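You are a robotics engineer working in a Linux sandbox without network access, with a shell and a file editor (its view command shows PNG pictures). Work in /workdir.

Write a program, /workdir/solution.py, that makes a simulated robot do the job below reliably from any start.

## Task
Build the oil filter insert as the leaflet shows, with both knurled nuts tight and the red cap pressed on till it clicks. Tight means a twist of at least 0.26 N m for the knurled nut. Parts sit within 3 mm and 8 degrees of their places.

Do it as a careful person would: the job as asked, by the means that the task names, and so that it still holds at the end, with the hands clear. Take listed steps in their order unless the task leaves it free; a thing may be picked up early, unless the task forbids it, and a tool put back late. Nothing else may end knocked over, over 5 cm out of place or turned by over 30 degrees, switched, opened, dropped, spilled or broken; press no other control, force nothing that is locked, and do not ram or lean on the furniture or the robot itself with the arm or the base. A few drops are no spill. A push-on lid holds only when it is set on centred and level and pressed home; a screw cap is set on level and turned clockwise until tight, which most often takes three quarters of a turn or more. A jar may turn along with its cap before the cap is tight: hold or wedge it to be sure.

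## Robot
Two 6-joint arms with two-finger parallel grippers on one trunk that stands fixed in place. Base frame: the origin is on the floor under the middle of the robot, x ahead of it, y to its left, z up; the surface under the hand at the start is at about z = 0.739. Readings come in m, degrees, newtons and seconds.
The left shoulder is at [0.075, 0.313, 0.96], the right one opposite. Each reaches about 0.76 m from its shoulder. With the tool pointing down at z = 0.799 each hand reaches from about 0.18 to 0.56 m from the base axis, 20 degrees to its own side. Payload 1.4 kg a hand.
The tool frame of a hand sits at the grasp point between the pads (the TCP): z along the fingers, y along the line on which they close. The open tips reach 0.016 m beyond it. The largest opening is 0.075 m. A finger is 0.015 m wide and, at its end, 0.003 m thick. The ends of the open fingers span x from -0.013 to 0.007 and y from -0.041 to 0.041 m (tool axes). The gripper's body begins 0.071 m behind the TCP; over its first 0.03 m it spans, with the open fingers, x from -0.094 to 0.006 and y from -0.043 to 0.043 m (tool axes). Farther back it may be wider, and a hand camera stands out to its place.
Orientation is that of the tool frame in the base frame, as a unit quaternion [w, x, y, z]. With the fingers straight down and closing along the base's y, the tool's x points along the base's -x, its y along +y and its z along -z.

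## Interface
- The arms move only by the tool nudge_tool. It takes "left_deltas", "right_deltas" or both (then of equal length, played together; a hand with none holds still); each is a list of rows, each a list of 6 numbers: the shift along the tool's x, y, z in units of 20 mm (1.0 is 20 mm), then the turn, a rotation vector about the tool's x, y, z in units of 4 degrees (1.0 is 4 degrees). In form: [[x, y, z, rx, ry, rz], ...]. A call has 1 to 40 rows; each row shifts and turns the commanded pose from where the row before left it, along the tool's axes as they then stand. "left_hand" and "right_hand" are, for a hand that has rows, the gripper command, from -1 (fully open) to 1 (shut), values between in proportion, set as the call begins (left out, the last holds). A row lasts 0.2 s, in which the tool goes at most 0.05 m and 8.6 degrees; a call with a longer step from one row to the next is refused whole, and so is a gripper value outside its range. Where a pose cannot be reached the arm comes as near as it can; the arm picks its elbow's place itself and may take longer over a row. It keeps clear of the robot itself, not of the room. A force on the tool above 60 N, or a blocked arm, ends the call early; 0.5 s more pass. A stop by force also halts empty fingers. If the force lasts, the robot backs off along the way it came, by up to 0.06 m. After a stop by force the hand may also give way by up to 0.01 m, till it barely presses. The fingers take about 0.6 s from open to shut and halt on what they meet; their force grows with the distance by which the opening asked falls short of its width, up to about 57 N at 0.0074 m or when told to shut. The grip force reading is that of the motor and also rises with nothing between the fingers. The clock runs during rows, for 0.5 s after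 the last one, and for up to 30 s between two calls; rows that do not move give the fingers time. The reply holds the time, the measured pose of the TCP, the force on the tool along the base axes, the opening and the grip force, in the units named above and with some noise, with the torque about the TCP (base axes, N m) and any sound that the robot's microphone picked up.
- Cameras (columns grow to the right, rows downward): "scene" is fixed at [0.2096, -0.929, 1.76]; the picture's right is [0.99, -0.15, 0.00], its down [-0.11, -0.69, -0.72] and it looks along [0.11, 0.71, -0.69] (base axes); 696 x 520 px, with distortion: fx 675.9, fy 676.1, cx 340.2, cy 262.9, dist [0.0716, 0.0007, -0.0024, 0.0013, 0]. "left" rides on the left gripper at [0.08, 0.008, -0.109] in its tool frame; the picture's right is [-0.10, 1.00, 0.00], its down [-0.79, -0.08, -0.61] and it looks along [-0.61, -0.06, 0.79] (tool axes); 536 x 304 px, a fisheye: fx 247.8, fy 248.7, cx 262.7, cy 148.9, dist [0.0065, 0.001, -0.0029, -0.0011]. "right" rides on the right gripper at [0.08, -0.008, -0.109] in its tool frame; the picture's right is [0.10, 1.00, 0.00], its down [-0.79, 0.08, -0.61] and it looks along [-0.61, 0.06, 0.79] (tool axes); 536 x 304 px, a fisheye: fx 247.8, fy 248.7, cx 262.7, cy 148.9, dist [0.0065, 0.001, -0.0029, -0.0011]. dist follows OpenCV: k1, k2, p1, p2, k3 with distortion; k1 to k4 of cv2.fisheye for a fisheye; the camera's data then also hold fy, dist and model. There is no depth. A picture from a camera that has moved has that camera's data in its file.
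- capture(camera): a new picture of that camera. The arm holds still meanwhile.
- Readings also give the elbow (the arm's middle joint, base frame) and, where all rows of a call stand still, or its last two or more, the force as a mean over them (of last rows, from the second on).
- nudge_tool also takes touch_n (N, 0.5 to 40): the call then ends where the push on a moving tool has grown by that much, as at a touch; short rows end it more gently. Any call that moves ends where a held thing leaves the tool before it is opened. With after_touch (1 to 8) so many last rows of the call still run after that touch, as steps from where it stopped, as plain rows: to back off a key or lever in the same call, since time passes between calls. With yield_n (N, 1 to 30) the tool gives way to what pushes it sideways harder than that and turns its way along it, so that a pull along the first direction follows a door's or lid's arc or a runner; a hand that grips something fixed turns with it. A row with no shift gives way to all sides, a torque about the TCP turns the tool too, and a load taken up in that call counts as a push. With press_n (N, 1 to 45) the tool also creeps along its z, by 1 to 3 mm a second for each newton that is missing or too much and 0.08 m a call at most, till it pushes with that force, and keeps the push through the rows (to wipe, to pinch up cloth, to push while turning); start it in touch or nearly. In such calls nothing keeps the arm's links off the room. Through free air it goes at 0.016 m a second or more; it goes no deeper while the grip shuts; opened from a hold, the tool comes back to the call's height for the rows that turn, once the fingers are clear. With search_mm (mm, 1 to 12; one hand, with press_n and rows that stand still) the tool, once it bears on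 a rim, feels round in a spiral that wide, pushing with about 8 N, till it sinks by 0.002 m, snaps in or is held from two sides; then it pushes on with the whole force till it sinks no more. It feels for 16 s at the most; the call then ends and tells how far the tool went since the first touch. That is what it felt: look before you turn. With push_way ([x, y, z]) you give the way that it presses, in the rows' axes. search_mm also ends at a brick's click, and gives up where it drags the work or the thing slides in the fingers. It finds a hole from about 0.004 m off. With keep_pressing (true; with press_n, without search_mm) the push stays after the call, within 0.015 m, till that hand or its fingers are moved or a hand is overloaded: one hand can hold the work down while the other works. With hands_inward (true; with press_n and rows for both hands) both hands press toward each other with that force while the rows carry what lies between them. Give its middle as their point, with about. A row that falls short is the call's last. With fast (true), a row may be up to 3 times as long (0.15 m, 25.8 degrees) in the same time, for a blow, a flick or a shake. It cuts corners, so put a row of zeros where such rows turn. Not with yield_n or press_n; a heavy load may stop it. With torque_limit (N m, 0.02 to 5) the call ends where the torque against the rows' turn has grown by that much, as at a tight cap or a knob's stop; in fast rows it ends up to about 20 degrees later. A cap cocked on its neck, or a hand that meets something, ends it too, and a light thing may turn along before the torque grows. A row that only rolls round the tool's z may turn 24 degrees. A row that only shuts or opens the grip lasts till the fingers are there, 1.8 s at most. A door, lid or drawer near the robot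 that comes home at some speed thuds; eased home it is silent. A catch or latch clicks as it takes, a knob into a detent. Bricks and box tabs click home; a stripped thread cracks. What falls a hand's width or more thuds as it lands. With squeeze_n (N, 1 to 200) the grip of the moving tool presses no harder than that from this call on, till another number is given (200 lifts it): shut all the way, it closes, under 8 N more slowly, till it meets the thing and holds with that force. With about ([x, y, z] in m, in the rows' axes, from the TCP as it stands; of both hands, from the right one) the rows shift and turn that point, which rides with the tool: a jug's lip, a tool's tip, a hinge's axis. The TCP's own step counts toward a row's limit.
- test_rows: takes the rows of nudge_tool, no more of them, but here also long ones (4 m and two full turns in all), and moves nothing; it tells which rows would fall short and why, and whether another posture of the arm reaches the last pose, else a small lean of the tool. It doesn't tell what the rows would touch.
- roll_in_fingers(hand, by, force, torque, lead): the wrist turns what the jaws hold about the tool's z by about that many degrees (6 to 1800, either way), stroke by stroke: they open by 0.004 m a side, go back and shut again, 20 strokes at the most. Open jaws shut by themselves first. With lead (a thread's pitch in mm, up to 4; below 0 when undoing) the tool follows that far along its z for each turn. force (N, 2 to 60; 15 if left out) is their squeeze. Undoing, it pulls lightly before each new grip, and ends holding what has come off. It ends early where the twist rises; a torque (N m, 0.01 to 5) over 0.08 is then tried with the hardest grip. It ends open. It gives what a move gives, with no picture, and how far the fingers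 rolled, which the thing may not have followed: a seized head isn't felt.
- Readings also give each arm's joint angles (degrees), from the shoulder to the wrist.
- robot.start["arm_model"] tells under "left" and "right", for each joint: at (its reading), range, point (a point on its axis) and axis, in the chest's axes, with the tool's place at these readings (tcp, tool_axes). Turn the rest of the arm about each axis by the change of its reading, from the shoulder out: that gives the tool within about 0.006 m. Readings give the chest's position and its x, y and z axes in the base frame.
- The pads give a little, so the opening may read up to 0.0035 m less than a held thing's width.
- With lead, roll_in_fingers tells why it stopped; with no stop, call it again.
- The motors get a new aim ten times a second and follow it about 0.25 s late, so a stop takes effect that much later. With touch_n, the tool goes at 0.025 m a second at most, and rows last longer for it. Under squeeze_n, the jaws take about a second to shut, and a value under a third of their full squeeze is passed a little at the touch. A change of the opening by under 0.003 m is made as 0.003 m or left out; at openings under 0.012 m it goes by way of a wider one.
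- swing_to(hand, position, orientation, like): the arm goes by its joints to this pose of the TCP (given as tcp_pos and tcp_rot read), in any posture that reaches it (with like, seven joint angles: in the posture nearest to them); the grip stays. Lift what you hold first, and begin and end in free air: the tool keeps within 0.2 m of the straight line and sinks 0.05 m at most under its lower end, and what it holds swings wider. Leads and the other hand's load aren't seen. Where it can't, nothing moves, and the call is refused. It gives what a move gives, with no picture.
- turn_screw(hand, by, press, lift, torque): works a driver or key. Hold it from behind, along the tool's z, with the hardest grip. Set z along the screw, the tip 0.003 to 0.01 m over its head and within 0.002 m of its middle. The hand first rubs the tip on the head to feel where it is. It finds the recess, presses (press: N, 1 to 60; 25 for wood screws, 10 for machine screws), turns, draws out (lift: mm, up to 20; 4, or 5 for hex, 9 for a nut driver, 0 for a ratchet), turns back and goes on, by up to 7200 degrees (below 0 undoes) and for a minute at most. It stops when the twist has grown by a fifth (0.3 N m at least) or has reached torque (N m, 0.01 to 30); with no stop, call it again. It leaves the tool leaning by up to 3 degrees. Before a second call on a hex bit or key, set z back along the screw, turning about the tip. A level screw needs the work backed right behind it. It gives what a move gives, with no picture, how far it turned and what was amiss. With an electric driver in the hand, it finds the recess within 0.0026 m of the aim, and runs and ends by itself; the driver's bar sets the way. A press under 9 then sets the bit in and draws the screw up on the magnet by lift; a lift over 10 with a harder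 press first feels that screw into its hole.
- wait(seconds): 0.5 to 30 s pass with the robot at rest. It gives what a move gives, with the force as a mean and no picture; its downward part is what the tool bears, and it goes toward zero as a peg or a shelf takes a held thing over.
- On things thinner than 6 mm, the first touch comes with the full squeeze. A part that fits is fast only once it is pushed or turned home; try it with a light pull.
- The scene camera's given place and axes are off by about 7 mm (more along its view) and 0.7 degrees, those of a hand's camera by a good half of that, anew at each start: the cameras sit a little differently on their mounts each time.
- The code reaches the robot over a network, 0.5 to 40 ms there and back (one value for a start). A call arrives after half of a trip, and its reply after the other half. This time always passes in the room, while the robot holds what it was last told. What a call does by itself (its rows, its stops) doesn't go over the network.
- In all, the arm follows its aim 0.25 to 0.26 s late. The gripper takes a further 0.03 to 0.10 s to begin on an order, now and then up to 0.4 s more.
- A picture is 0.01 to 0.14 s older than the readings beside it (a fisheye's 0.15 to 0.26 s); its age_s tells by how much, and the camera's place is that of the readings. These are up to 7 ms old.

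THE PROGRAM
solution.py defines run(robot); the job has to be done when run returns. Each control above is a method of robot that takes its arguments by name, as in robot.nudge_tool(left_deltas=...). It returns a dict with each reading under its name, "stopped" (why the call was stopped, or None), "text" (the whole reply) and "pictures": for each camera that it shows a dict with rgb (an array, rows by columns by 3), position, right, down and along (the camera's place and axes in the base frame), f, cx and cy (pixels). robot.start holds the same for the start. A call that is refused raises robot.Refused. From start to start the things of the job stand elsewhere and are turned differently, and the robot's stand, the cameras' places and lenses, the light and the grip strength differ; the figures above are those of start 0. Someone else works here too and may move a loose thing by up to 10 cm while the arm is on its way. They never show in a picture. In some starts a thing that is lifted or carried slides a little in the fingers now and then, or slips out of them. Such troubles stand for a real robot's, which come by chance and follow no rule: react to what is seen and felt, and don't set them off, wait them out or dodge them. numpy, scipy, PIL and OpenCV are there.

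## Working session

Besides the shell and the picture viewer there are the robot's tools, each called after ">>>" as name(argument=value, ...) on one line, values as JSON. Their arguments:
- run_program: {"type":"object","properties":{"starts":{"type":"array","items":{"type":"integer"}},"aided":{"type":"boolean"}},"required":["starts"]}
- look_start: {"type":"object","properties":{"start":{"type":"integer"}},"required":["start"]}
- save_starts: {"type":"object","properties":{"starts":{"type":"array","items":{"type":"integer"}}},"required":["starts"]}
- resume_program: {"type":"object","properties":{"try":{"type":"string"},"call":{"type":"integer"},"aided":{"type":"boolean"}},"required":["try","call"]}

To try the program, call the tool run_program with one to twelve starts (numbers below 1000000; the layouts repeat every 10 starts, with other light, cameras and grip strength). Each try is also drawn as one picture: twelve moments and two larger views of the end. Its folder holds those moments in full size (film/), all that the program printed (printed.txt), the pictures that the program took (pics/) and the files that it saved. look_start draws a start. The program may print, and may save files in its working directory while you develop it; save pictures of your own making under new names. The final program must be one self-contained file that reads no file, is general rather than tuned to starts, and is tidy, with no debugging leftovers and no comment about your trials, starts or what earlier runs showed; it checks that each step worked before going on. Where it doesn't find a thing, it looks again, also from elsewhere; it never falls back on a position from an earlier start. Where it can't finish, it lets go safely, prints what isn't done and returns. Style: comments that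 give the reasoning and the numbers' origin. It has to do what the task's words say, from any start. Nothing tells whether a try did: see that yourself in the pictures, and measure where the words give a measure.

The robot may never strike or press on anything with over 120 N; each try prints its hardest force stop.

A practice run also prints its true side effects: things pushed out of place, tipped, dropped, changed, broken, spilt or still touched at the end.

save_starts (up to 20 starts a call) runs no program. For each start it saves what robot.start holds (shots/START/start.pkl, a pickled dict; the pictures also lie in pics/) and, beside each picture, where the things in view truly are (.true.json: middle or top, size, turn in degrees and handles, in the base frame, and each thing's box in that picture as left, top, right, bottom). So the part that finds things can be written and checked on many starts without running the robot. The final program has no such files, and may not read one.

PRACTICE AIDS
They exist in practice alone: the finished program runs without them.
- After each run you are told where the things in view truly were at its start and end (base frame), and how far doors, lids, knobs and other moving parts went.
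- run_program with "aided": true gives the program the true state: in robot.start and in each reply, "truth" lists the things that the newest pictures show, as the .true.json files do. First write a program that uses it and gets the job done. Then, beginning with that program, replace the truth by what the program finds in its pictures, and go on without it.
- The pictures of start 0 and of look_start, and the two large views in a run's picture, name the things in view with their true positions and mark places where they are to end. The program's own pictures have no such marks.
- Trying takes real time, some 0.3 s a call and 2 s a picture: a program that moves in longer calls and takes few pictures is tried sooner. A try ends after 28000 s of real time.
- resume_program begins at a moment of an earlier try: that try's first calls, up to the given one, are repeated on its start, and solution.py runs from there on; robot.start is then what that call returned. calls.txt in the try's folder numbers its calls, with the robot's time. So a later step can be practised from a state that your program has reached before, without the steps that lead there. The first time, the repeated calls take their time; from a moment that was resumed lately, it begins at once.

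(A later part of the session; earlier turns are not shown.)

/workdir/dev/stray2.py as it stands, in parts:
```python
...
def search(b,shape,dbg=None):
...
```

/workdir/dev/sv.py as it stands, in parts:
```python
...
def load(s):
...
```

```bash
cd /workdir && grep -h -E "cap [lr] |^ seen .* (22|43) " runs/087_*/log.txt runs/090_*/log.txt runs/100_*/log.txt | sed -E 's/ (seen|grip|hover) [-0-9.,]+( [0-9]+)?//g' | cut -c1-220; cat src/c_parts.py | sed -n 1,215p; cat src/d_hand.py src/i_plan.py
```

```text
984 cap l 35/8  at -0.1,0.7,0.5   caught 2.9,-0.7,10.4 end -1.1,0.8,9.2     end 0.4,-0.9,2.6 22 -1.1,0.1,-1.2 snap
744 cap l 15/8  at -0.3,0.1,0.3   caught 0.3,-0.2,4.3 end -0.8,-0.4,-0.2 askew 0.45 22 -0.4,-0.1,-1.5 snap
749 cap l 25/8  at 0.1,0.5,-0.2   end 1.2,-0.2,-0.1 22 -0.3,0.0,-1.0 
1135 cap r 35/8  at 0.6,1.6,1.8   end 1.1,0.7,0.8 22 -0.7,-0.1,-2.0 snap TROUBLE 1158 the right arm was stopped in row 6 (right hand): the force on the tool passed its limit at 80 N (the readings are from after the stop)
829 cap l 40/8  at 0.5,0.5,-0.2   end 0.7,-0.9,3.0 22 0.5,0.1,-2.9 snap
778 cap l 25/8  at 0.3,-0.0,0.6   end 0.2,0.3,0.4 22 -0.1,0.9,-1.7 snap
779 cap l 30/8  at 1.1,0.1,0.2   end 0.3,-0.1,0.9 22 -0.4,-0.2,-2.2 snap
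794 cap r 40/8  at 1.3,0.7,0.7   end 0.4,0.3,0.3 22 0.0,0.7,-2.4 snap
808 cap l 25/8  at -0.2,-0.4,-0.3   caught 0.5,-0.8,3.7 end -0.6,-0.1,1.1 askew 0.21 22 -0.8,-0.1,-1.0  36 -0.3,-0.0,-0.7  48 0.7,1.6,-4.7 snap
833 cap l 35/8  at 0.1,-0.3,1.2   end 0.4,-0.9,2.8 22 1.5,0.6,-0.1 snap
738 cap l 25/8  at 1.6,-1.6,1.4   end 0.2,0.2,0.6 22 -0.2,-0.6,-0.9 snap
1121 cap r 35/8  at 0.1,0.5,1.4   end 0.5,0.0,-0.3 22 -1.0,-1.3,0.6 36 1.1,-1.1,1.4 48 -0.1,-0.4,-1.7 48 3.4,-0.4,2.1 TROUBLE 1148 the cap did not click
 sought cap -50.5,-36.1,155.1 86 74 1211 cap r 95/8 STOPOVER at -0.8,-0.4,0.6   end -0.2,0.1,-0.1 sought cap -183.3,-389.2,8.4 90 76 
1241 cap r -70/8 STOPOVER at 0.1,0.5,0.1   end -0.6,-0.3,0.3 sought cap -181.7,-39.5,9.0 92 67 
1271 cap l 60/8  at -0.2,-0.4,1.8  TROUBLE 1283 the cap is held so that it cannot be set in
 sought cap -181.2,-39.4,8.5 85 74 1364 cap r 80/8 STOPOVER at 0.3,-0.3,-0.2   end -0.0,-0.2,0.7 sought cap -178.5,-393.9,8.5 93 74 
1394 cap r -60/8 STOPOVER at -1.1,-0.5,0.0   end -0.2,-0.9,1.3 sought cap -178.2,-41.4,8.9 90 77 
1425 cap r 70/8 STOPOVER at 5.7,4.5,15.2 TROUBLE 1431 something keeps the hand from the cap
 sought cap -179.8,-39.7,8.9 90 68 1491 cap r 60/8  at 0.3,0.7,0.7   caught 2.3,1.9,6.5 end 0.3,0.5,5.8 askew 0.54 TROUBLE 1519 the cap is not where it should be
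812 cap l 40/8  at 0.1,0.1,-0.5   end 0.8,-0.4,1.1 22 0.5,-0.4,-0.6 snap
786 cap l 25/8  at -0.7,0.5,-1.8   end 0.6,-0.1,0.1 TROUBLE 806 the cap slipped out of the fingers
931 cap r 40/8  at 0.5,-0.1,-0.9   end 0.5,0.9,0.1 22 1.2,0.5,-0.4 snap
868 cap l 25/8  at -1.5,0.7,-0.2   end 0.3,-0.4,2.7 22 0.9,-0.7,-0.0 snap
950 cap l 45/8  at 1.0,-0.5,1.2   end -0.4,-0.2,0.0 22 -1.0,-0.3,3.3 36 -0.9,0.5,-0.1 snap
866 cap l 15/8  at -0.8,-0.4,0.6     caught -0.5,-0.9,11.5 end -5.1,2.9,6.0 askew 0.36 22 -3.3,2.5,4.6 36 -1.7,2.5,2.2 snap
751 cap l 30/8  at 1.1,0.7,0.1   end -0.6,-0.2,1.3 22 0.4,0.7,3.1 36 1.5,1.0,-0.8 snap
786 cap l 25/8  at -0.7,0.5,-1.8   end 0.6,-0.1,0.1  43 -0.2,-0.0,1.4 50 0.7,0.3,-0.0 snap


# ---------------------------------------------------------------- the kit
# For clearance, what stands on the bench is a set of posts: upright boxes with rounded corners,
# as rows of x, y, yaw, half length, half width, rounding radius and top.

def post(centre, radius, top, half=(0, 0), yaw=0.0):
    return np.array([[centre[0], centre[1], yaw, *half, radius, top]])


def ball_row(a, b, radius, count):
    return np.c_[np.linspace(a, b, count), np.full(count, radius)]


class Shape:
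    """A part that is round about its z axis, measured in mm from its lowest point.

    sections are (from z, to z, radius there, radius here), circles are (z, radius) of the rims and
    colour borders that show, bores are (z, radius) of dark holes; more is any further outline.
    face is the height of the edges by which it is searched for, holds are the heights at which
    the fingers may take it, with their tips above floor, period is the turn after which it looks
    and fits the same, tilts are the angles of its axis at which it can rest on a flat top, and
    warm are the sections of brass, bronze or red plastic.
    """

    def __init__(self, name, sections, circles=(), bores=(), more=(), sides=None,
                 face=0, holds=(), floor=0, period=0, tilts=(0,), warm=(), paint=None, close_up=None):
        self.name, self.face, self.holds, self.period = name, face * MM, np.array(holds) * MM, period * DEG
        self.sections, self.floor, self.paint = np.array(sections, float) * MM, floor * MM, paint
        self.sides = self.sections if sides is None else self.sections[list(sides)]
        self.height, self.radius = self.sections[:, 1].max(), self.sections[:, 2:].max()
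        edges = [circle_edge(r * MM, z * MM) for z, r in circles]
        edges += [circle_edge(r * MM, z * MM, brighter=1) for z, r in bores]
        self.edges = np.vstack(edges + list(more) + [np.zeros((0, 10))])
        self.close_up = self.edges if close_up is None else np.vstack(close_up)
        self.balls = np.vstack([self.section_balls(*section) for section in self.sections])
        self.rests = [self.resting(tilt * DEG) for tilt in tilts]
        self.rim = self.rim_points(warm)

    def rim_points(self, warm):
        """Opposite pairs of points on the silhouette: z, radius, angle from its side toward its top
        end, and 1 where the part is warmer in colour than the bench, or -1."""
        rows, slim = [], self.height > 4 * self.radius
        for k, (low, high, r0, r1) in enumerate(self.sections):
            count, warmth = int((high - low) / min(18 * MM, self.height / 3) + 0.75), 1 if k in warm else -1
            rows += [(low + t * (high - low), r0 + t * (r1 - r0), angle, warmth)
                     for t in (np.arange(count) + 0.5) / count for angle in (0, np.pi)]
        foot, head = self.sections[[0, -1] if slim else [self.sections[:, 2].argmax()] * 2]
        for angle in np.linspace(0, np.pi, 3 if slim else 5 + int(self.radius / (13 * MM)))[1:-1]:
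            rows += [(foot[0], foot[2], angle - np.pi, warmth), (head[1], head[3], angle, warmth)]
        return np.array(rows)

    def resting(self, tilt):
        """The pose with that tilt in which the middle is over the origin and the lowest point at 0."""
        lowest = (self.sections[:, :2] * np.cos(tilt) - self.sections[:, 2:] * np.sin(tilt)).min()
        return pose([-self.height / 2 * np.sin(tilt), 0, -lowest], turn(1, tilt))

    @staticmethod
    def section_balls(low, high, *radii):
        radius, half = max(radii), (high - low) / 2
        if half >= radius:
            return ball_row((low + radius) * EZ, (high - radius) * EZ, radius, int(2 * half / radius))
        half = max(half, 3 * MM)
        centres = np.vstack([ring(r, int(r / (2 * MM)) + 3, low + half)
                             for r in np.arange(radius - half, 0, -16 * MM)] + [(low + half) * EZ])
        return np.c_[centres, np.full(len(centres), half)]

    def width_at(self, z):
        """What the pads, 8 mm to either side of z, close on."""
        low, high = self.sections[:, :2].T
        return 2 * self.sections[(low < z + 8 * MM) & (high > z - 8 * MM), 2:].max()

    def columns(self, T, grow=0.0):
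        low, high, radius = self.sections[:, 0], self.sections[:, 1], self.sections[:, 2:]
        radius = radius.max(1) if grow >= 0 else radius.min(1)
        return np.c_[T[:3, 3] + np.outer(low - grow, T[:3, 2]), np.tile(T[:3, 2], (len(low), 1)),
                     high - low + 2 * grow, radius + grow]

    def posts(self, T):
        axis, rows = T[:3, 2], []
        level = norm(axis[:2])
        if self.radius > self.height and level > 0.04:  # a leaning disc fills little of its box
            return np.vstack([post(centre, radius, centre[2] + radius)
                              for centre, radius in zip(apply(T, self.balls[:, :3]), self.balls[:, 3])])
        for low, high, *radii in self.sections:
            middle, half = point(T, (low + high) / 2 * EZ), (high - low) / 2
            top = middle[2] + half * abs(axis[2]) + max(radii) * level
            # Seen from above, a leaning cylinder is a box whose corners are the rounder the steeper it is.
            corner = max(radii) * abs(axis[2])
            rows.append(post(middle, corner, top, (half * level, max(radii) - corner),
                             np.arctan2(axis[1], axis[0])))
        return np.vstack(rows)

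    def outline(self, view, T, others=()):
        """The edges that show in the view with the thing at T among other columns."""
        eye = point(inv(T), view.eye)
        far, bearing = np.hypot(eye[0], eye[1]) + 1e-9, np.arctan2(eye[1], eye[0])
        edges = [self.close_up if norm(eye) < 0.27 else self.edges]
        for low, high, r0, r1 in self.sides:
            grazing = (r0 + (eye[2] - low) * (r1 - r0) / (high - low)) / far
            for side in (-1, 1) if abs(grazing) < 0.9 else ():
                out = turn(2, bearing + side * np.arccos(grazing))[:, 0]
                edges.append(line_edge(out * r0 + EZ * low, out * r1 + EZ * high, out))
        outline = carried(T, np.vstack(edges))
        hiding = np.vstack([self.columns(T, -0.15 * MM), np.reshape(others, (-1, 8))])
        return outline[view.sees(outline[:, :3], hiding)]

    def tint(self, views, T, others=()):
        """About 1 where the views show the shape's paint, if it has any, with the thing at T."""
        if self.paint is None:
            return 1.0
        spots, hue = apply(T, self.paint[0]), self.paint[1]
        light = np.vstack([sample(v.light, v.pixels(spots))[v.sees(spots, others)] for v in views] + [np.ones(3)])
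        return np.median(np.log(light + DARKNESS) @ hue)


class Block(Shape):
    """A rack: a box on the bench, with its half sides and its top in mm."""

    def __init__(self, name, half, top, period):
        self.half = np.array(half) * MM
        super().__init__(name, [(0, top, min(half), min(half))], more=[box_edge(self.half, top * MM)],
                         sides=[], face=top, period=period)

    def posts(self, T):
        return post(T[:3, 3], 0, self.height, self.half, yaw_of(T))


class Thing:
    """A shape at its pose T. It has to rise by depth to come free of what it sits in or on; on
    the way down, the close fit begins at the height mouth."""

    def __init__(self, shape, T, depth=0.0, mouth=None):
        self.shape, self.T, self.depth, self.mouth = shape, T, depth, depth if mouth is None else mouth

    @property
    def place(self):
        return self.T[:3, 3]

    @property
    def middle(self):
        return point(self.T, self.shape.height / 2 * EZ)


def gear_teeth(z):
    """24 teeth between the radii of 23 and 27 mm; the first is 4.5 degrees from the square's axis."""
    angles = (15 * np.arange(24)[:, None] + 4.5 + [-4.7, -1.7, 1.7, 4.7]).ravel() * DEG
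    corners = turn(2, angles)[:, :, 0] * np.tile([23, 27, 27, 23], 24)[:, None] * MM + z * MM * EZ
    along = unit(np.roll(corners, -1, 0) - corners)
    return np.c_[(np.roll(corners, -1, 0) + corners) / 2, along, np.cross(along, EZ), np.zeros(96)]


def square_edges(levels):
    """The edges of each face of a square post, given as (z, half side) in mm."""
    edges = []
    for (low, a), (high, b) in zip(levels, levels[1:]):
        corners = np.array([[a, -a, low], [a, a, low], [b, b, high], [b, -b, high]]) * MM
        out = unit(np.array([high - low, 0, a - b]))
        edges += [line_edge(corners[k - 1], corners[k], out, 0, 0.7 * MM) for k in range(3)]
    return np.vstack([carried(upright(0 * EZ, yaw * DEG), np.vstack(edges)) for yaw in range(0, 360, 90)])


# Weights for the logarithms of red, green and blue light. They give 1 for a pale red cap and for
# the plate's yellow rings, and about 0 for grey steel; wood and brass give about 0 with RED, too.
RED, YELLOW = np.array([1, -1.6, 0.6]) / 1.3, np.array([0.5, 0.5, -1]) / 1.1
DISC_TOP, PLATE_TOP, CAP_LEVEL = 40 * MM, 146 * MM, 178 * MM
PITCH_RADIUS = 60 * MM
STATIONS = ring(PITCH_RADIUS, 10, phase=np.pi / 2)[:, :2]
ROD_PLACES, SOCKETS = STATIONS[[0, 5]], STATIONS[[1, 2, 3, 4, 6, 7, 8, 9]]
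BASE = Shape("base", [(8, 40, 78, 78)], circles=[(40, 78)], bores=[(40, 12.5)], sides=[],
             more=[circle_edge(8.5 * MM, DISC_TOP, s, 1) for s in SOCKETS])
BASE_FOOT = Block("base", (90, 90), 8, 90)
ROD = Shape("rod", [(0, 116, 4, 4), (116, 122, 4, 2)], circles=[(122, 2)])
RACK = Block("candle rack", (52.7, 52.7), 24, 90)
HOLDER = Block("shaft holder", (26, 84), 32, 180)
BUSH = Shape("bush", [(0, 2, 10, 12), (2, 17, 12, 12), (17, 29, 18, 17.6)], sides=[1, 2],
             circles=[(2, 12), (17, 18), (29, 17.6)], bores=[(29, 8.4)], face=29, holds=[23], floor=17,
             tilts=[0, 180, 90, 68], warm=[0, 1, 2])
SHAFT = Shape("shaft", [(0, 26, 7, 7), (26, 32, 12, 12), (32, 106, 9, 9), (106, 138, 7, 7),
                        (138, 151, 6, 6), (151, 161, 2.5, 2.5)], sides=[0, 1, 2, 3],
              circles=[(26, 12), (32, 12), (106, 9), (138, 7)], holds=[70, 92, 122], period=90, tilts=[92.5, 0])
SQUARE = square_edges([(1, 5), (12, 5), (15, 2.5)])  # the shaft's, from the level of the gear's foot
CANDLE = Shape("candle", [(0, 16, 8, 8), (16, 24, 11, 11), (24, 108, 10.5, 10.5), (108, 116, 11, 11),
                          (116, 119, 7, 7), (119, 127, 7, 3)],
               circles=[(16, 11), (24, 11), (108, 11), (116, 11), (116, 7), (127, 3)], holds=[78, 98, 112],
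               tilts=[90, 0], warm=[1, 3])
TUBE = Shape("tube", [(0, 100, 8, 8)], circles=[(0, 8), (100, 8)], bores=[(100, 5.2)],
             holds=[50, 70, 83, 94], tilts=[90, 0])
PLATE = Shape("top plate", [(0, 6, 75, 75), (6, 22, 17.5, 17.5)], circles=[(6, 75), (22, 17.5)],
              bores=[(22, 7.6)], sides=[1], face=6, holds=[15], floor=6, period=180,
              more=[circle_edge(7.6 * MM, 6 * MM, s) for s in SOCKETS]
              + [circle_edge(r * MM, 6 * MM, s) for s in ROD_PLACES for r in (4.6, 9.3)],
              paint=(np.vstack([ring(7 * MM, 6, 6 * MM) + [*s, 0] for s in ROD_PLACES]), YELLOW))
NUT = Shape("nut", [(0, 4, 10, 10), (4, 16, 12.8, 12.8)], circles=[(0, 10), (4, 12.8), (16, 12.8)],
            bores=[(16, 4.2)], sides=[1], face=16, holds=[9], tilts=[0, 180, 90], warm=[0, 1])
GEAR_HOLE = [box_edge((5.7 * MM, 5.7 * MM), z * MM, 1, 0.8 * MM) for z in (0, 14)]
GEAR = Shape("gear", [(0, 14, 27, 27)], circles=[(0, 24), (14, 24)], sides=[], face=14, holds=[8], period=90,
             tilts=[0, 90], more=GEAR_HOLE, close_up=[*GEAR_HOLE, gear_teeth(0), gear_teeth(14)])
CAP = Shape("cap", [(0, 13, 9, 9), (13, 15, 9, 7)], circles=[(0, 9), (13, 9)], bores=[(0, 3)], sides=[0],
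            face=13, holds=[8], paint=(ring(5 * MM, 8, 9 * MM), RED), tilts=[0, 180, 90], warm=[0, 1])
STOWAGE = {  # what each rack holds: shape, where its foot is, and how deep it sits, in mm
    RACK: [(CANDLE, (x, y, 8), 16) for x in (-28, 28) for y in (-28, 28)],
    HOLDER: [(SHAFT, (0, 0, 6), 26), (TUBE, (0, -58, 32), 23), (TUBE, (0, 58, 32), 23)]}
WEIGHTS = {BUSH: 1.2, SHAFT: 2.4, CANDLE: 0.8, TUBE: 0.9, PLATE: 3.0, NUT: 0.5, GEAR: 1.9, CAP: 0.05}  # newtons
# Shaft and bush are both loose, and may rattle and leap for as long as the one is rocked on the
# other. So these parts are let go the moment they are down.
ON_SHAFT = (SHAFT, PLATE, GEAR, CAP)
STEPS = [  # the leaflet's: shape, places (the far candles first), and foot, depth and mouth in mm
    (BUSH, [(0, 0)], 23, 17, 17), (SHAFT, [(0, 0)], 26, 26, 26),
    (CANDLE, SOCKETS[np.argsort(-SOCKETS[:, 0])], 24, 16, 16), (TUBE, ROD_PLACES, 40, 122, 122),
    (PLATE, [(0, 0)], 140, 47, 35), (NUT, ROD_PLACES, 152.3, 9.7, 9.7),
    (GEAR, [(0, 0)], 162.5, 24.5, 12), (CAP, [(0, 0)], CAP_LEVEL / MM, 9, 9)]
KIT = {RACK: 2, HOLDER: 1, **{shape: len(places) for shape, places, *_ in STEPS}}


# ---------------------------------------------------------------- the hand
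# Tool frame, mm. The spans are those of the robot's description; the fingers' taper, the
# camera's stalk and the motor were measured in pictures of one hand taken by the other.

OPEN = 75 * MM
FINGER = np.array([  # corners of one finger: x, thickness from the pad outward, z
    [4, 0, 16], [-3, -0.6, 16], [4, 2, 16], [-3, 2, 16], [7, 0, 8], [7, 3, 8], [7, 23, -54],
    [7, 23, -66], [7, 3, -66], [-90, 3, -66], [-90, 23, -66], [-90, 3, -60], [-90, 23, -60]]) * MM
FINGERTIP = np.array([4, 0, 16]) * MM  # the edge with which the shut, leaning hand touches a level top
BODY = grid([-94, 7], [-43, 43], [-60, -125]) * MM
FINGER_EDGES = np.array([  # the edges of a finger that the hand's camera sees against the room
    [[7, 2.4, 11], [7, 5.9, -8]], [[7, 6.6, -14], [7, 15.1, -34]], [[-8, -0.6, 9], [-52, 2.6, -36]]]) * MM


def hand_blockers(width, camera):
    """Fingers and body as convex pieces (rows of plane equations) in the camera's frame."""
    pieces = [(FINGER + EY * width / 2) * [1, side, 1] for side in (-1, 1)] + [BODY]
    planes = [ConvexHull(apply(inv(camera), corners)).equations for corners in pieces]
    return [np.unique(p.round(6), axis=0) - [0, 0, 0, 0.5 * MM] for p in planes]


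def finger_outline(width):
    edges = []
    for side in (-1, 1):
        for (a, b), out in zip(FINGER_EDGES, (1, 1, -1)):
            a, b = ((p + EY * width / 2) * [1, side, 1] for p in (a, b))
            edges.append(line_edge(a, b, EY * side * out, 1, 1.5 * MM))
    return np.vstack(edges)


# For clearance the hand is a set of balls: rows of x, y, z and radius.
FINGER_BALLS = np.vstack([  # z, thickness there, and the x of both edges
    ball_row([front - t / 2, t / 2, z], [back + t / 2, t / 2, z], t / 2, count)
    for z, t, front, back, count in [
        (14.5, 3, 5, -4, 2), (9, 3.2, 7, -9, 3), (2, 4.4, 7, -16, 4), (-6, 5.8, 7, -24, 5),
        (-15, 7.5, 7, -33, 5), (-25, 11, 7, -43, 5), (-36, 16, 7, -56, 5), (-52, 23, 7, -95, 7)]]) * MM
BODY_BALLS = np.vstack(
    [ball_row([1, -38, z], [1, 38, z], 6, 7) for z in (-70, -95)]                    # the rail's edges
    + [ball_row([x, -28, -84], [x, 28, -84], 18, 3) for x in (-15, -46, -78)]        # the rail
    + [ball_row([-44, 0, -120], [-44, 0, -170], 38, 3),                              # the motors
       ball_row([0, 0, -122], [66, 0, -122], 10, 6),                                 # the stalk
       ball_row([88, -9, -120], [88, 9, -120], 17, 3)]) * MM                         # the camera


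def hand_balls(width):
    finger = FINGER_BALLS + [0, width / 2, 0, 0]
    return np.vstack([finger, finger * [1, -1, 1, 1], BODY_BALLS])


# ---------------------------------------------------------------- choosing grasps
# A grasp is given by the height along the part, the lean from its axis, and the spin about it.

LEANS, SPINS = np.arange(-175, 181, 5) * DEG, np.arange(48) * 7.5 * DEG
WIDE, NARROW, PINCH = 6.5 * MM, 4 * MM, 3 * MM  # between open finger and part: on taking, on letting go, at least
FREE = 8 * MM  # how far above what it sat in a part begins and ends its way
BRISK = 12 * MM  # a row's step where a part slides in its seat


def grasp_poses(shape):
    """Tool poses in the part's frame (holds x leans x spins)."""
    poses, along, beside = [], np.cos(LEANS), abs(np.sin(LEANS))
    for hold in shape.holds:
        # Near its top, a part is taken by the middle of the finger's tip; lower down, by the whole
        # pad. From the side, the tips end short of the bench on which it may lie.
        beyond = np.where(beside > 0.85, np.minimum(shape.width_at(hold) / 2 - (2 + 2 * abs(along)) * MM, 8 * MM),
                          8 * MM if hold > shape.height - 16 * MM else 14 * MM)
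        tip = beyond * abs(along) + 5 * MM * beside + 2.5 * MM
        height = np.where(along > 0, np.maximum(hold, shape.floor + tip), np.minimum(hold, shape.height - tip))
        back = pose(MM * EX + np.outer(beyond - FINGERTIP[2], EZ))
        poses.append(pose(height[:, None, None] * EZ, attitude(SPINS, LEANS[:, None])) @ back[:, None])
    return np.array(poses)


def discomfort(gaps, room):
    """0 with 6 mm to spare all round and 10 degrees at each joint; about 1 for each that is used up."""
    cost = (np.clip(1 - gaps / (6 * MM), 0, None) ** 2).sum(-1) + np.clip(1 - room / (10 * DEG), 0, None) ** 2
    return np.where((gaps.min(-1) > 0.5 * MM) & (room > 0), cost, np.inf)


def rate_poses(space, tools, rise, opening, leeway=0.0):
    """The cost of each tool pose, from which the tool also has to go straight up by rise."""
    cost = np.full(tools.shape[:-2], np.inf)
    fit = tools[..., 2, 2] < -np.cos(68 * DEG)
    q, room = space.arm.model.joints(tools[fit])
    room = np.minimum(room, space.arm.model.joints(shifted(tools[fit], rise * EZ))[1])
    fit[fit] = room > 0
    if fit.any():
        q = q[room > 0]
        # The wrist is calibrated best about its middle.
        twist = 0.04 * ((q[:, 4] - np.pi / 2) ** 2 + q[:, 5] ** 2)
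        cost[fit] = discomfort(space.gaps(q, opening) + leeway, room[room > 0]) + twist
    return cost


def rate_grasps(space, thing, gap):
    """The cost of each grasp on a thing where it is, or where it is to go. At a pinch, the hand
    may brush the bench and what is low."""
    shape = thing.shape
    space = space.beside(thing)
    leeway = np.r_[space.posts[:, 6] < DISC_TOP + 5 * MM, 1, 0, 0] * 3 * MM * (gap == PINCH)
    return np.array([rate_poses(space, thing.T @ tools, thing.depth + FREE, shape.width_at(hold) + 2 * gap, leeway)
                     for hold, tools in zip(shape.holds, grasp_poses(shape))])


def best_grasp(shape, taking, leaving):
    """The cost and the index of the grasp that suits both taking and leaving a part best."""
    alike = round(2 * np.pi / shape.period) if shape.period else len(SPINS)
    leaving = np.tile(leaving.reshape(*leaving.shape[:2], alike, -1).min(2), alike)
    # A steep hand sees the part's foot and hardly sags. A low hold gives that foot a short
    # lever, and leaves a part that slides some length to slide on.
    holds = shape.holds[:, None, None]
    cost = taking + leaving + (LEANS[:, None] - 15 * DEG) ** 2 + 4 * holds + 0.2 * (holds > shape.height - 20 * MM)
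    return cost.min(), np.unravel_index(cost.argmin(), cost.shape)


def way_out(space, T, opening):
    """A pose straight behind or above T at which the open fingers are well clear of everything."""
    lengths, options = np.arange(0, 101, 5) * MM, []
    for up, back in ((1, 0), (1, 1), (0, 1), (-0.4, 1)):
        poses = shifted(T, lengths[:, None] * unit(up * EZ - back * T[:3, 2]))
        q, room = space.arm.model.joints(poses)
        gaps = space.clearance(q, opening)
        reached = np.logical_and.accumulate(room > min(room[0], 0) - 0.8 * DEG) & (lengths > 0)
        pinched = np.maximum.accumulate(np.maximum(min(gaps[0], 4 * MM) - MM - gaps, 0))
        merit = np.minimum(gaps, 15 * MM) - 0.1 * abs(lengths - 45 * MM) + 0.01 * np.minimum(room, 5 * DEG)
        options += zip((merit - 5 * pinched)[reached], poses[reached])
    if not options:
        raise Trouble("the hand has no way out")
    return max(options, key=lambda option: option[0])[1]
```

```bash
cd /workdir/dev && cat t118.py; cat show.py | head -40; ls ../runs/102_start105/ ../runs/102_start105/pics | head -120
```

```text
"""crops round the cap in the shots of a run: t118.py RUN lo hi"""
from sv import *
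import sys
d=ck.load('../runs/%s/shots.pkl'%sys.argv[1],vars(lib));lo,hi=map(int,sys.argv[2:4]);ims=[];L=[]
for s in d['shots']:
    if lo<=s['n']<=hi:
        v=s['view'];v.T=s['T0']
        for sh,T in s['things']:
            if sh is CAP:
                c=point(T,7.5*MM*EZ);far=norm(c-v.eye)
                u=v.pixels(c[None])[0]
                if far<0.3 and v.framed(u[None],5)[0]:
                    k=far/0.15*4.5;M=np.array([[k,0,100-k*u[0]],[0,k,100-k*u[1]]])
                    ims.append(cv2.warpAffine(((v.picture['rgb'][...,::-1]/255.)**.8*255).astype(np.uint8),M,(200,200),flags=cv2.INTER_CUBIC))
                    L.append('%d %.0f %+.1f'%(s['n'],far*1e3,T[:3,2]@unit(v.eye-c)))
mont(ims[:48],'../tmp/m.png',8,labels=L[:48])
"""show.py run n1 n2 ... : shots with overlays"""
from sv import *
import sys
d=ck.load('../runs/%s/shots.pkl'%sys.argv[1],vars(lib));ims=[];L=[]
if len(sys.argv)<3: print([s['n'] for s in d['shots']])
for s in d['shots']:
    if str(s['n']) in sys.argv[2:]:
        v=s['view'];v.T=s['T0'];TH=s['things']
        out=[sh.outline(v,T,np.vstack([a.columns(shifted(b,-2*MM*EZ),MM) for a,b in TH if b is not T and not (sh is BASE and a is BASE_FOOT)])) for sh,T in TH]
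        im=cv2.resize(((v.picture['rgb'][...,::-1]/255.)**.7*255).astype(np.uint8),None,fx=1.8,fy=1.8,interpolation=cv2.INTER_CUBIC)
        for u in (v.pixels(np.vstack(out)[:,:3])+.5)*1.8-.5: cv2.circle(im,tuple((u*8).round().astype(int).tolist()),5,(0,255,0),-1,cv2.LINE_AA,3)
        ims.append(im);L.append(s['n'])
        if os.environ.get('TR'): print(s['n'],[(t['name'],t['centre'],t.get('yaw'),{k:x for k,x in t.items() if k not in('name','centre','yaw','box','size')}) for t in s['truth'] or [] if any(k in t['name'] for k in os.environ['TR'].split(','))])
if ims: mont(ims,'../tmp/m.png',2,labels=L)
../runs/102_start105/:
calls.txt
ck1121.pkl
ck1207.pkl
ck1238.pkl
ck1268.pkl
ck1291.pkl
ck1358.pkl
film
film.png
log.pkl
log.txt
pics
printed.txt
shots.bin
solution.py
st1198.pkl
st1358.pkl
st1422.pkl
tr1148.pkl
tr1303.pkl
tr1308.pkl
tr1367.pkl
tr1373.pkl
tr1422.pkl

../runs/102_start105/pics:
1212_right.json
1212_right.png
1221_left.json
1221_left.png
1224_left.json
1224_left.png
1227_left.json
1227_left.png
1230_left.json
1230_left.png
1233_left.json
1233_left.png
1236_left.json
1236_left.png
1239_left.json
1239_left.png
1242_left.json
1242_left.png
1246_right.json
1246_right.png
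1249_right.json
1249_right.png
1252_right.json
1252_right.png
1255_right.json
1255_right.png
1258_right.json
1258_right.png
1261_right.json
1261_right.png
1264_right.json
1264_right.png
1267_right.json
1267_right.png
1271_right.json
1271_right.png
1274_right.json
1274_right.png
1277_right.json
1277_right.png
1280_right.json
1280_right.png
1288_right.json
1288_right.png
1291_right.json
1291_right.png
1301_right.json
1301_right.png
1304_right.json
1304_right.png
1308_right.json
1308_right.png
1311_right.json
1311_right.png
1319_right.json
1319_right.png
1322_right.json
1322_right.png
1333_right.json
1333_right.png
1336_right.json
1336_right.png
1339_right.json
1339_right.png
1342_right.json
1342_right.png
1350_right.json
1350_right.png
1353_right.json
1353_right.png
1362_right.json
1362_right.png
1365_right.json
1365_right.png
1372_right.json
1372_right.png
1378_right.json
1378_right.png
1383_left.json
1383_left.png
1386_left.json
1386_left.png
1389_left.json
1389_left.png
1392_left.json
1392_left.png
1395_left.json
1395_left.png
1398_left.json
1398_left.png
1402_left.json
1402_left.png
1405_left.json
```

```bash
cd /workdir/dev && python show.py 102_start105 1294 1301; python t118.py 102_start105 1290 1305; cp ../tmp/m.png ../tmp/m2.png;  python show.py 102_start105 1301; python - <<'E'
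import pickle,numpy as np
L=pickle.load(open('../runs/102_start105/log.pkl','rb'))
for n,k,a,r in L:
    if n in (1297,1298,1299,1300,1301,1302,1303,1304,1366,1367,1368):
        print(n,k,[(t['name'][:9],t['centre'],t.get('tilt')) for t in r.get('truth') or [] if t['name'].split()[-1] in('cap','shaft','wheel')])
E
```

```text
1297 nudge_tool [('drive sha', [0.539, 0.017, 0.844], 0), ('gear whee', [0.539, 0.017, 0.907], 0), ('retaining', [0.539, 0.017, 0.923], 0)]
1298 nudge_tool [('drive sha', [0.539, 0.017, 0.843], 0), ('gear whee', [0.539, 0.017, 0.907], 0), ('retaining', [0.539, 0.017, 0.923], 1)]
1299 nudge_tool [('drive sha', [0.539, 0.017, 0.844], 0), ('gear whee', [0.539, 0.017, 0.907], 0), ('retaining', [0.539, 0.017, 0.922], 1)]
1300 wait [('drive sha', [0.539, 0.017, 0.844], 0), ('gear whee', [0.539, 0.017, 0.907], 0), ('retaining', [0.54, 0.017, 0.922], 1)]
1301 capture [('drive sha', [0.539, 0.017, 0.844], 0), ('gear whee', [0.539, 0.017, 0.907], 0), ('retaining', [0.54, 0.017, 0.922], 1)]
1302 nudge_tool [('drive sha', [0.539, 0.017, 0.844], 0), ('gear whee', [0.539, 0.017, 0.907], 0), ('retaining', [0.539, 0.016, 0.922], 1)]
1303 nudge_tool [('drive sha', [0.539, 0.017, 0.844], 0), ('gear whee', [0.539, 0.017, 0.907], 0), ('retaining', [0.54, 0.017, 0.924], 1)]
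1304 nudge_tool [('drive sha', [0.539, 0.017, 0.844], 0), ('gear whee', [0.539, 0.017, 0.907], 0), ('retaining', [0.539, 0.016, 0.923], 0)]
1366 nudge_tool [('drive sha', [0.539, 0.017, 0.844], 0), ('gear whee', [0.539, 0.016, 0.907], 0), ('retaining', [0.539, 0.016, 0.923], 1)]
1367 nudge_tool [('drive sha', [0.539, 0.016, 0.844], 0), ('gear whee', [0.54, 0.016, 0.907], 0), ('retaining', [0.539, 0.016, 0.922], 1)]
1368 nudge_tool [('drive sha', [0.539, 0.016, 0.844], 0), ('gear whee', [0.54, 0.016, 0.907], 0), ('retaining', [0.54, 0.016, 0.922], 0)]
```

View /workdir/tmp/m.png

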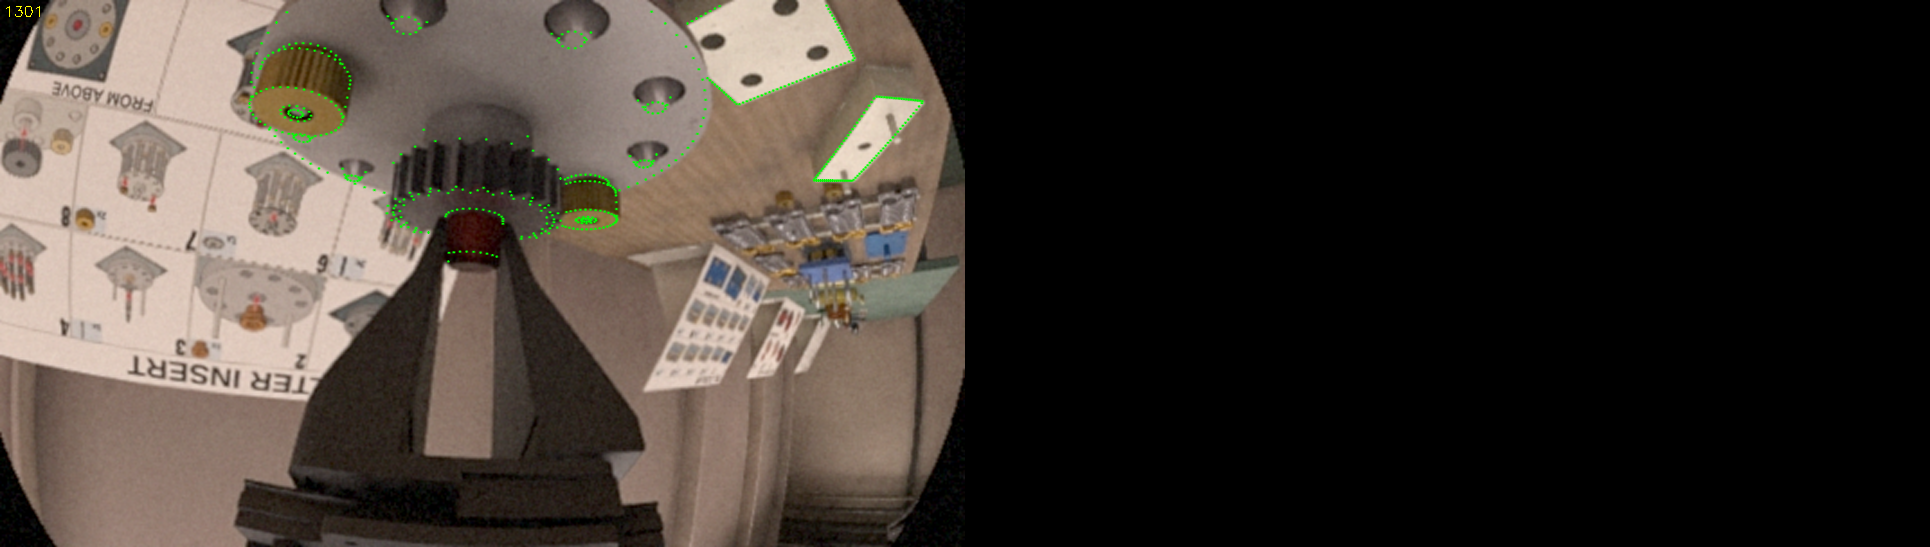

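```bash
cd /workdir/dev && python - <<'E'
from sv import *
np.set_printoptions(precision=2,suppress=True,linewidth=200)
L=pickle.load(open('../runs/102_start105/log.pkl','rb'))
for n,k,a,r in L:
    if n in (1298,1299,1302,1303,1304,1305,1306,1308,1309): print(n,k,r['right_joint angles'],r['right_ft_force'])
    if n in (1366,1367,1368,1369,1370,1372,1373,1374): print(n,k,r['left_joint angles'],r['left_ft_force'])
    if n in (1303,1367,1308,1373): print(r['stopped'], r['text'][600:1300].split('truth')[0])
E
cat ../src/g_space.py | sed -n 60,120p; grep -n "def stand_aside" -A22 ../src/h_bench.py; grep -n "def go(" -A22 ../src/h_bench.py
```

```text
1298 nudge_tool [33.5, 41.6, 0.0, 64.8, 33.6, 90.9, 3.0] [-0.4, -0.6, -0.1]
1299 nudge_tool [33.5, 41.2, 0.0, 65.9, 32.3, 90.6, 3.1] [0.3, -0.8, 0.5]
1302 nudge_tool [33.4, 41.1, 0.0, 66.1, 32.2, 90.8, 3.0] [0.2, 1.4, 0.0]
1303 nudge_tool [33.4, 41.1, 0.0, 66.5, 31.6, 90.5, 3.1] [-3.6, -1.8, 2.7]
stopped in row 7 (right hand): the arm was blocked (hand on something outside); the commanded pose is now the measured one 1]
right joints allow a turn about the tool's z of: [110.0, -120.0]
chest position: [-0.0002, -0.0001, 0.96]
chest axes: [[1.0, -0.0001, 0.0002], [0.0001, 1.0, 0.0001], [-0.0002, -0.0001, 1.0]]
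stops so far: 1
stopped in row 7 (right hand): the arm was blocked (hand on something outside); the commanded pose is now the measured one
1304 nudge_tool [33.4, 41.1, 0.0, 66.5, 31.8, 90.4, 2.8] [-3.4, -2.5, 1.6]
1305 nudge_tool [33.2, 43.7, 0.0, 54.9, 45.6, 90.1, 2.4] [-3.2, -1.9, -0.5]
1306 wait [33.2, 43.7, 0.0, 54.9, 45.6, 90.1, 2.4] [-2.4, -1.6, 0.0]
1308 nudge_tool [-33.1, 1.0, 0.0, 87.6, 68.2, 94.4, -0.9] [1.1, -0.8, 1.3]
None [-33.1, 1.0, 0.0, 87.6, 68.2, 94.4, -0.9]
right_elbow: [0.0811, -0.3138, 1.224]
right joints allow a turn about the tool's z of: [120.0, -120.0]
chest position: [0.0, 0.0, 0.96]
chest axes: [[1.0, 0.0, 0.0], [0.0, 1.0, 0.0], [0.0, 0.0, 1.0]]
stops so far: 1
1309 nudge_tool [-35.5, -1.8, 0.0, 93.7, 63.5, 89.6, -0.9] [0.6, -0.1, 2.2]
1366 nudge_tool [31.7, 29.9, 0.0, 85.4, 16.0, 91.3, 2.7] [-2.7, 1.4, -0.6]
1367 nudge_tool [31.9, 29.9, 0.0, 86.6, 14.2, 91.0, 2.7] [-8.7, 5.5, 8.0]
stopped in row 7 (left hand): the arm was blocked; the commanded pose is now the measured one ft joints allow a turn about the tool's z of: [120.0, -110.0]
chest position: [-0.0002, 0.0001, 0.96]
chest axes: [[1.0, 0.0001, 0.0002], [-0.0001, 1.0, -0.0001], [-0.0002, 0.0001, 1.0]]
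heard: snap
stops so far: 2
stopped in row 7 (left hand): the arm was blocked; the commanded pose is now the measured one
1368 nudge_tool [31.8, 30.7, 0.0, 85.0, 16.1, 90.5, 2.6] [-2.5, 1.4, 3.7]
1369 nudge_tool [31.5, 31.8, 0.0, 75.4, 29.1, 89.4, 2.5] [-2.5, 1.3, -0.4]
1370 wait [31.5, 31.8, 0.0, 75.4, 29.1, 89.4, 2.5] [-2.3, 1.0, -0.5]
1372 nudge_tool [31.5, 31.2, 0.0, 69.4, 40.4, 88.3, 2.3] [4.1, -2.2, 2.1]
1373 nudge_tool [-1.5, 33.8, 0.0, 62.8, 73.4, 92.3, 47.9] [-0.3, -0.5, -0.1]
None  [-35.5, -2.0, 0.0, 94.6, 62.5, 89.6, -0.4]
right_elbow: [0.0688, -0.306, 1.224]
left joints allow a turn about the tool's z of: [170.0, -70.0]
chest position: [0.0, 0.0, 0.96]
chest axes: [[1.0, 0.0, 0.0], [0.0, 1.0, 0.0], [0.0, 0.0, 1.0]]
stops so far: 2
1374 nudge_tool [2.0, 18.7, 0.0, 84.3, 71.7, 88.2, -21.5] [0.8, 0.3, -1.1]
        ends = np.array([self.arm.q, goal])
        tight = self.clearance(ends, width) - 2 * MM

        def advance(a, b):
            """How much of the straight leg from a to b is clear (0 to 1)."""
            leg = np.linspace(a, b, int(stride(a, b) / (8 * MM)) + 3)[1:]
            wanted = np.minimum((tight + 0.1 * stride(leg[:, None], ends)).min(1), margin * MM)
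            return np.logical_and.accumulate(self.clearance(leg, width) >= wanted).mean()

        for count, margin in ((30, 22), (100, 14), (250, 9), (700, 5)):
            way = joined_trees(ends, self.cloud(ends, count, rng), advance)
            if way:
                return shortened(shortened(way[::-1], advance)[::-1], advance)[1:]
        return None

    def cloud(self, ends, count, rng):
        """Postures straight above and behind the two ends, and count more about the way between."""
        poses = [shifted(T, (up * EZ - back * unit(T[:3, 2] * [1, 1, 0])) * MM)
                 for back, up in grid([0, 30, 90], [170, 100, 45]) for T in self.arm.model.tool(ends)]
        T = self.arm.model.tool(ends[0] + np.outer(rng.uniform(-0.3, 1.3, count).clip(0, 1), ends[1] - ends[0]))
        size = rng.uniform(0.3, 1, (count, 1))
        shift = rng.uniform([-0.16, -0.1, -0.03], [0.05, 0.1, 0.25], (count, 3)) * size
        swing = Rotation.from_rotvec(rng.normal([0, -0.2, 0], [0.2, 0.3, 0.4], (count, 3)) * size)
        q, room = self.arm.model.joints(np.vstack([poses, pose(T[:, :3, 3] + shift, swing.as_matrix() @ T[:, :3, :3])]))
        return q[room > 1 * DEG]


def stride(a, b):
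    """About how far the hand goes between two postures."""
    return norm((a - b) * [0.55, 0.5, 0.45, 0.28, 0.22, 0.14], axis=-1)


def joined_trees(ends, cloud, advance):
    """Grows a tree of clear legs from each end, by turns toward the cloud and toward each other."""
    def grow(tree, target):
        branch = tree[np.argmin(stride(np.array([branch[-1] for branch in tree]), target))]
        share = advance(branch[-1], target)
        if share > 0:
            branch = branch + [branch[-1] + (target - branch[-1]) * (1 if share == 1 else 0.8 * share)]
            tree.append(branch)
        return branch, share == 1

    trees = [[[end]] for end in ends]
    for target, side in itertools.product([ends[1], *cloud], (0, 1)):
        branch, _ = grow(trees[side], target)
        other, met = grow(trees[1 - side], branch[-1])
        if met:
            return (branch + other[-2::-1])[::1 - 2 * side]
    return None


def shortened(way, advance):
    """The way with each corner put as far along it as a clear leg reaches."""
    marks = [way[0]] + [q for a, b in zip(way, way[1:]) for q in np.linspace(a, b, int(stride(a, b) / 0.06) + 2)[1:]]
    kept = [0]
    while kept[-1] < len(marks) - 1:
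        at = kept[-1]
        kept.append(next((k for k in range(len(marks) - 1, at + 1, -1) if advance(marks[at], marks[k]) == 1), at + 1))
    return [marks[k] for k in kept]
410:    def stand_aside(self, arm):
411-        place = arm.model.stand[:3, 3] * [1, 1, 0] + [0.27, 0.17 * arm.side, 0.3]
412-        goal = arm.model.joints(pose(place, attitude(30 * DEG * arm.side, 25 * DEG)))[0]
413-        if abs(goal - arm.q).max() > 3 * DEG:
414-            self.go(arm, goal)
415-
416-    def get_ready(self):
417-        for arm in self.arms:
418-            place = arm.tool[:3, 3]
419-            arm.glide(pose([*place[:2], max(place[2], 0.26)], attitude(0, 12 * DEG)), 20 * MM, opening=OPEN)
420-        for arm in self.arms:
421-            self.stand_aside(arm)
422-        for arm in self.arms:
423-            self.calibrate(arm)
424-            if arm is self.arms[0]:
425-                other = self.other(arm)
426-                other.model.given_stand = pose(point(arm.model.stand, other.foot - arm.foot))
427-                other.model.solve()
428-            self.stand_aside(arm)
71:    def go(self, arm, goal, opening=None):
72-        """Takes the arm to a posture. The fingers change to opening at whichever end has room."""
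73-        space = self.space(arm)
74-        early = opening if opening and space.clearance(arm.q, opening) > 10 * MM else None
75-        corners = space.route(goal, early or arm.width, self.rng)
76-        if corners is None:
77-            raise Trouble(f"the {arm.name} arm finds no clear way")
78-        arm.follow(corners, opening=early)
79-        if opening != early:
80-            arm.rest(3, opening=opening)
81-
82-    def outlooks(self, arm, low, high, count=4000):
83-        """Postures with the tool between the corners low and high, turned in many ways."""
84-        place = self.rng.uniform(low, high, (count, 3))
85-        away = place - arm.model.stand[:3, 3]
86-        swing, lean, roll = self.rng.uniform([-60, 0, -50], [60, 65, 50], (count, 3)).T * DEG
87-        R = attitude(np.arctan2(away[:, 1], away[:, 0]) + swing, lean) @ turn(2, roll)
88-        q, room = arm.model.joints(pose(place, R))
89-        return q[room > 4 * DEG]
90-
91-    def roomy(self, arm, q):
92-        return q[self.space(arm).clearance(q, OPEN) > 20 * MM]
93-
```

```bash
cd /workdir/dev && python - <<'E'
import pickle,glob,re,numpy as np
np.set_printoptions(precision=0,suppress=True,linewidth=200)
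for f in sorted(glob.glob('../runs/*/log.pkl')):
    try: L=pickle.load(open(f,'rb'))
    except Exception as e: continue
    seen=set()
    for e in L:
        if len(e)!=4: break
        n,k,a,r=e
        if k!='nudge_tool': continue
        h='left' if 'left_deltas' in a else 'right'
        if h+'_deltas' not in a: continue
        R=np.array(a[h+'_deltas']);c=np.cumsum(R[:,4])*4
        st=r.get('stopped') or ''
        if abs(c[-1])<0.5 and c.max()>40 or ('blocked' in st and c.max()>10):
            key=(round(c.max()/3),len(R),bool(st))
            if key in seen: continue
            seen.add(key)
            m=re.search(r'row (\d+)',st)
            print(f.split('/')[2],n,'rows',len(R),'peak %.0f at %d'%(c.max(),c.argmax()+1),'fast'*bool(a.get('fast')),r.get('heard') or '',('STOP row %s ang %.0f %s'%(m[1],c[int(m[1])-1],st[28:60])) if m else '')
E
grep -h -i "blocked" ../runs/089_*/printed.txt; grep -n -i blocked ../runs/089_start99/calls.txt | cut -c1-600
```

```text
049_start42 837 rows 30 peak 52 at 13   
049_start44 859 rows 26 peak 40 at 11   
049_start48 817 rows 28 peak 45 at 12   
053_start45 990 rows 32 peak 52 at 14   
056_start52 1111 rows 32 peak 55 at 14   STOP row 13 ang 53 ): the arm was blocked; the comm
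056_start54 1213 rows 32 peak 53 at 14  snap STOP row 13 ang 52 d): the arm was blocked; the com
056_start59 800 rows 34 peak 55 at 15   STOP row 14 ang 54 ): the arm was blocked; the comm
059_start76 932 rows 28 peak 42 at 12   
059_start76 934 rows 34 peak 59 at 15  snap STOP row 16 ang 59 ): the arm was blocked; the comm
090_start105 1143 rows 27 peak 45 at 13   
090_start105 1145 rows 33 peak 60 at 16   
090_start111 973 rows 31 peak 54 at 15  snap 
097_start107 807 rows 8 peak 40 at 3 fast snap 
097_start107 819 rows 8 peak 45 at 3 fast  
097_start107 827 rows 8 peak 51 at 3 fast  
100_start107 810 rows 7 peak 45 at 3 fast snap 
101_start105 1141 rows 9 peak 54 at 4 fast  
101_start105 1145 rows 9 peak 62 at 4 fast  
101_start105 1149 rows 9 peak 67 at 4 fast  
102_start105 1141 rows 9 peak 54 at 4 fast  
102_start105 1299 rows 9 peak 60 at 4 fast  
102_start105 1303 rows 11 peak 73 at 5 fast  STOP row 7 ang 58 ): the arm was blocked (hand on 
102_start105 1367 rows 9 peak 64 at 4 fast snap STOP row 7 ang 32 : the arm was blocked; the comma
Looking again, since the right arm was stopped in row 18 (right hand): the arm was blocked; the commanded pose is now the measured one.
```

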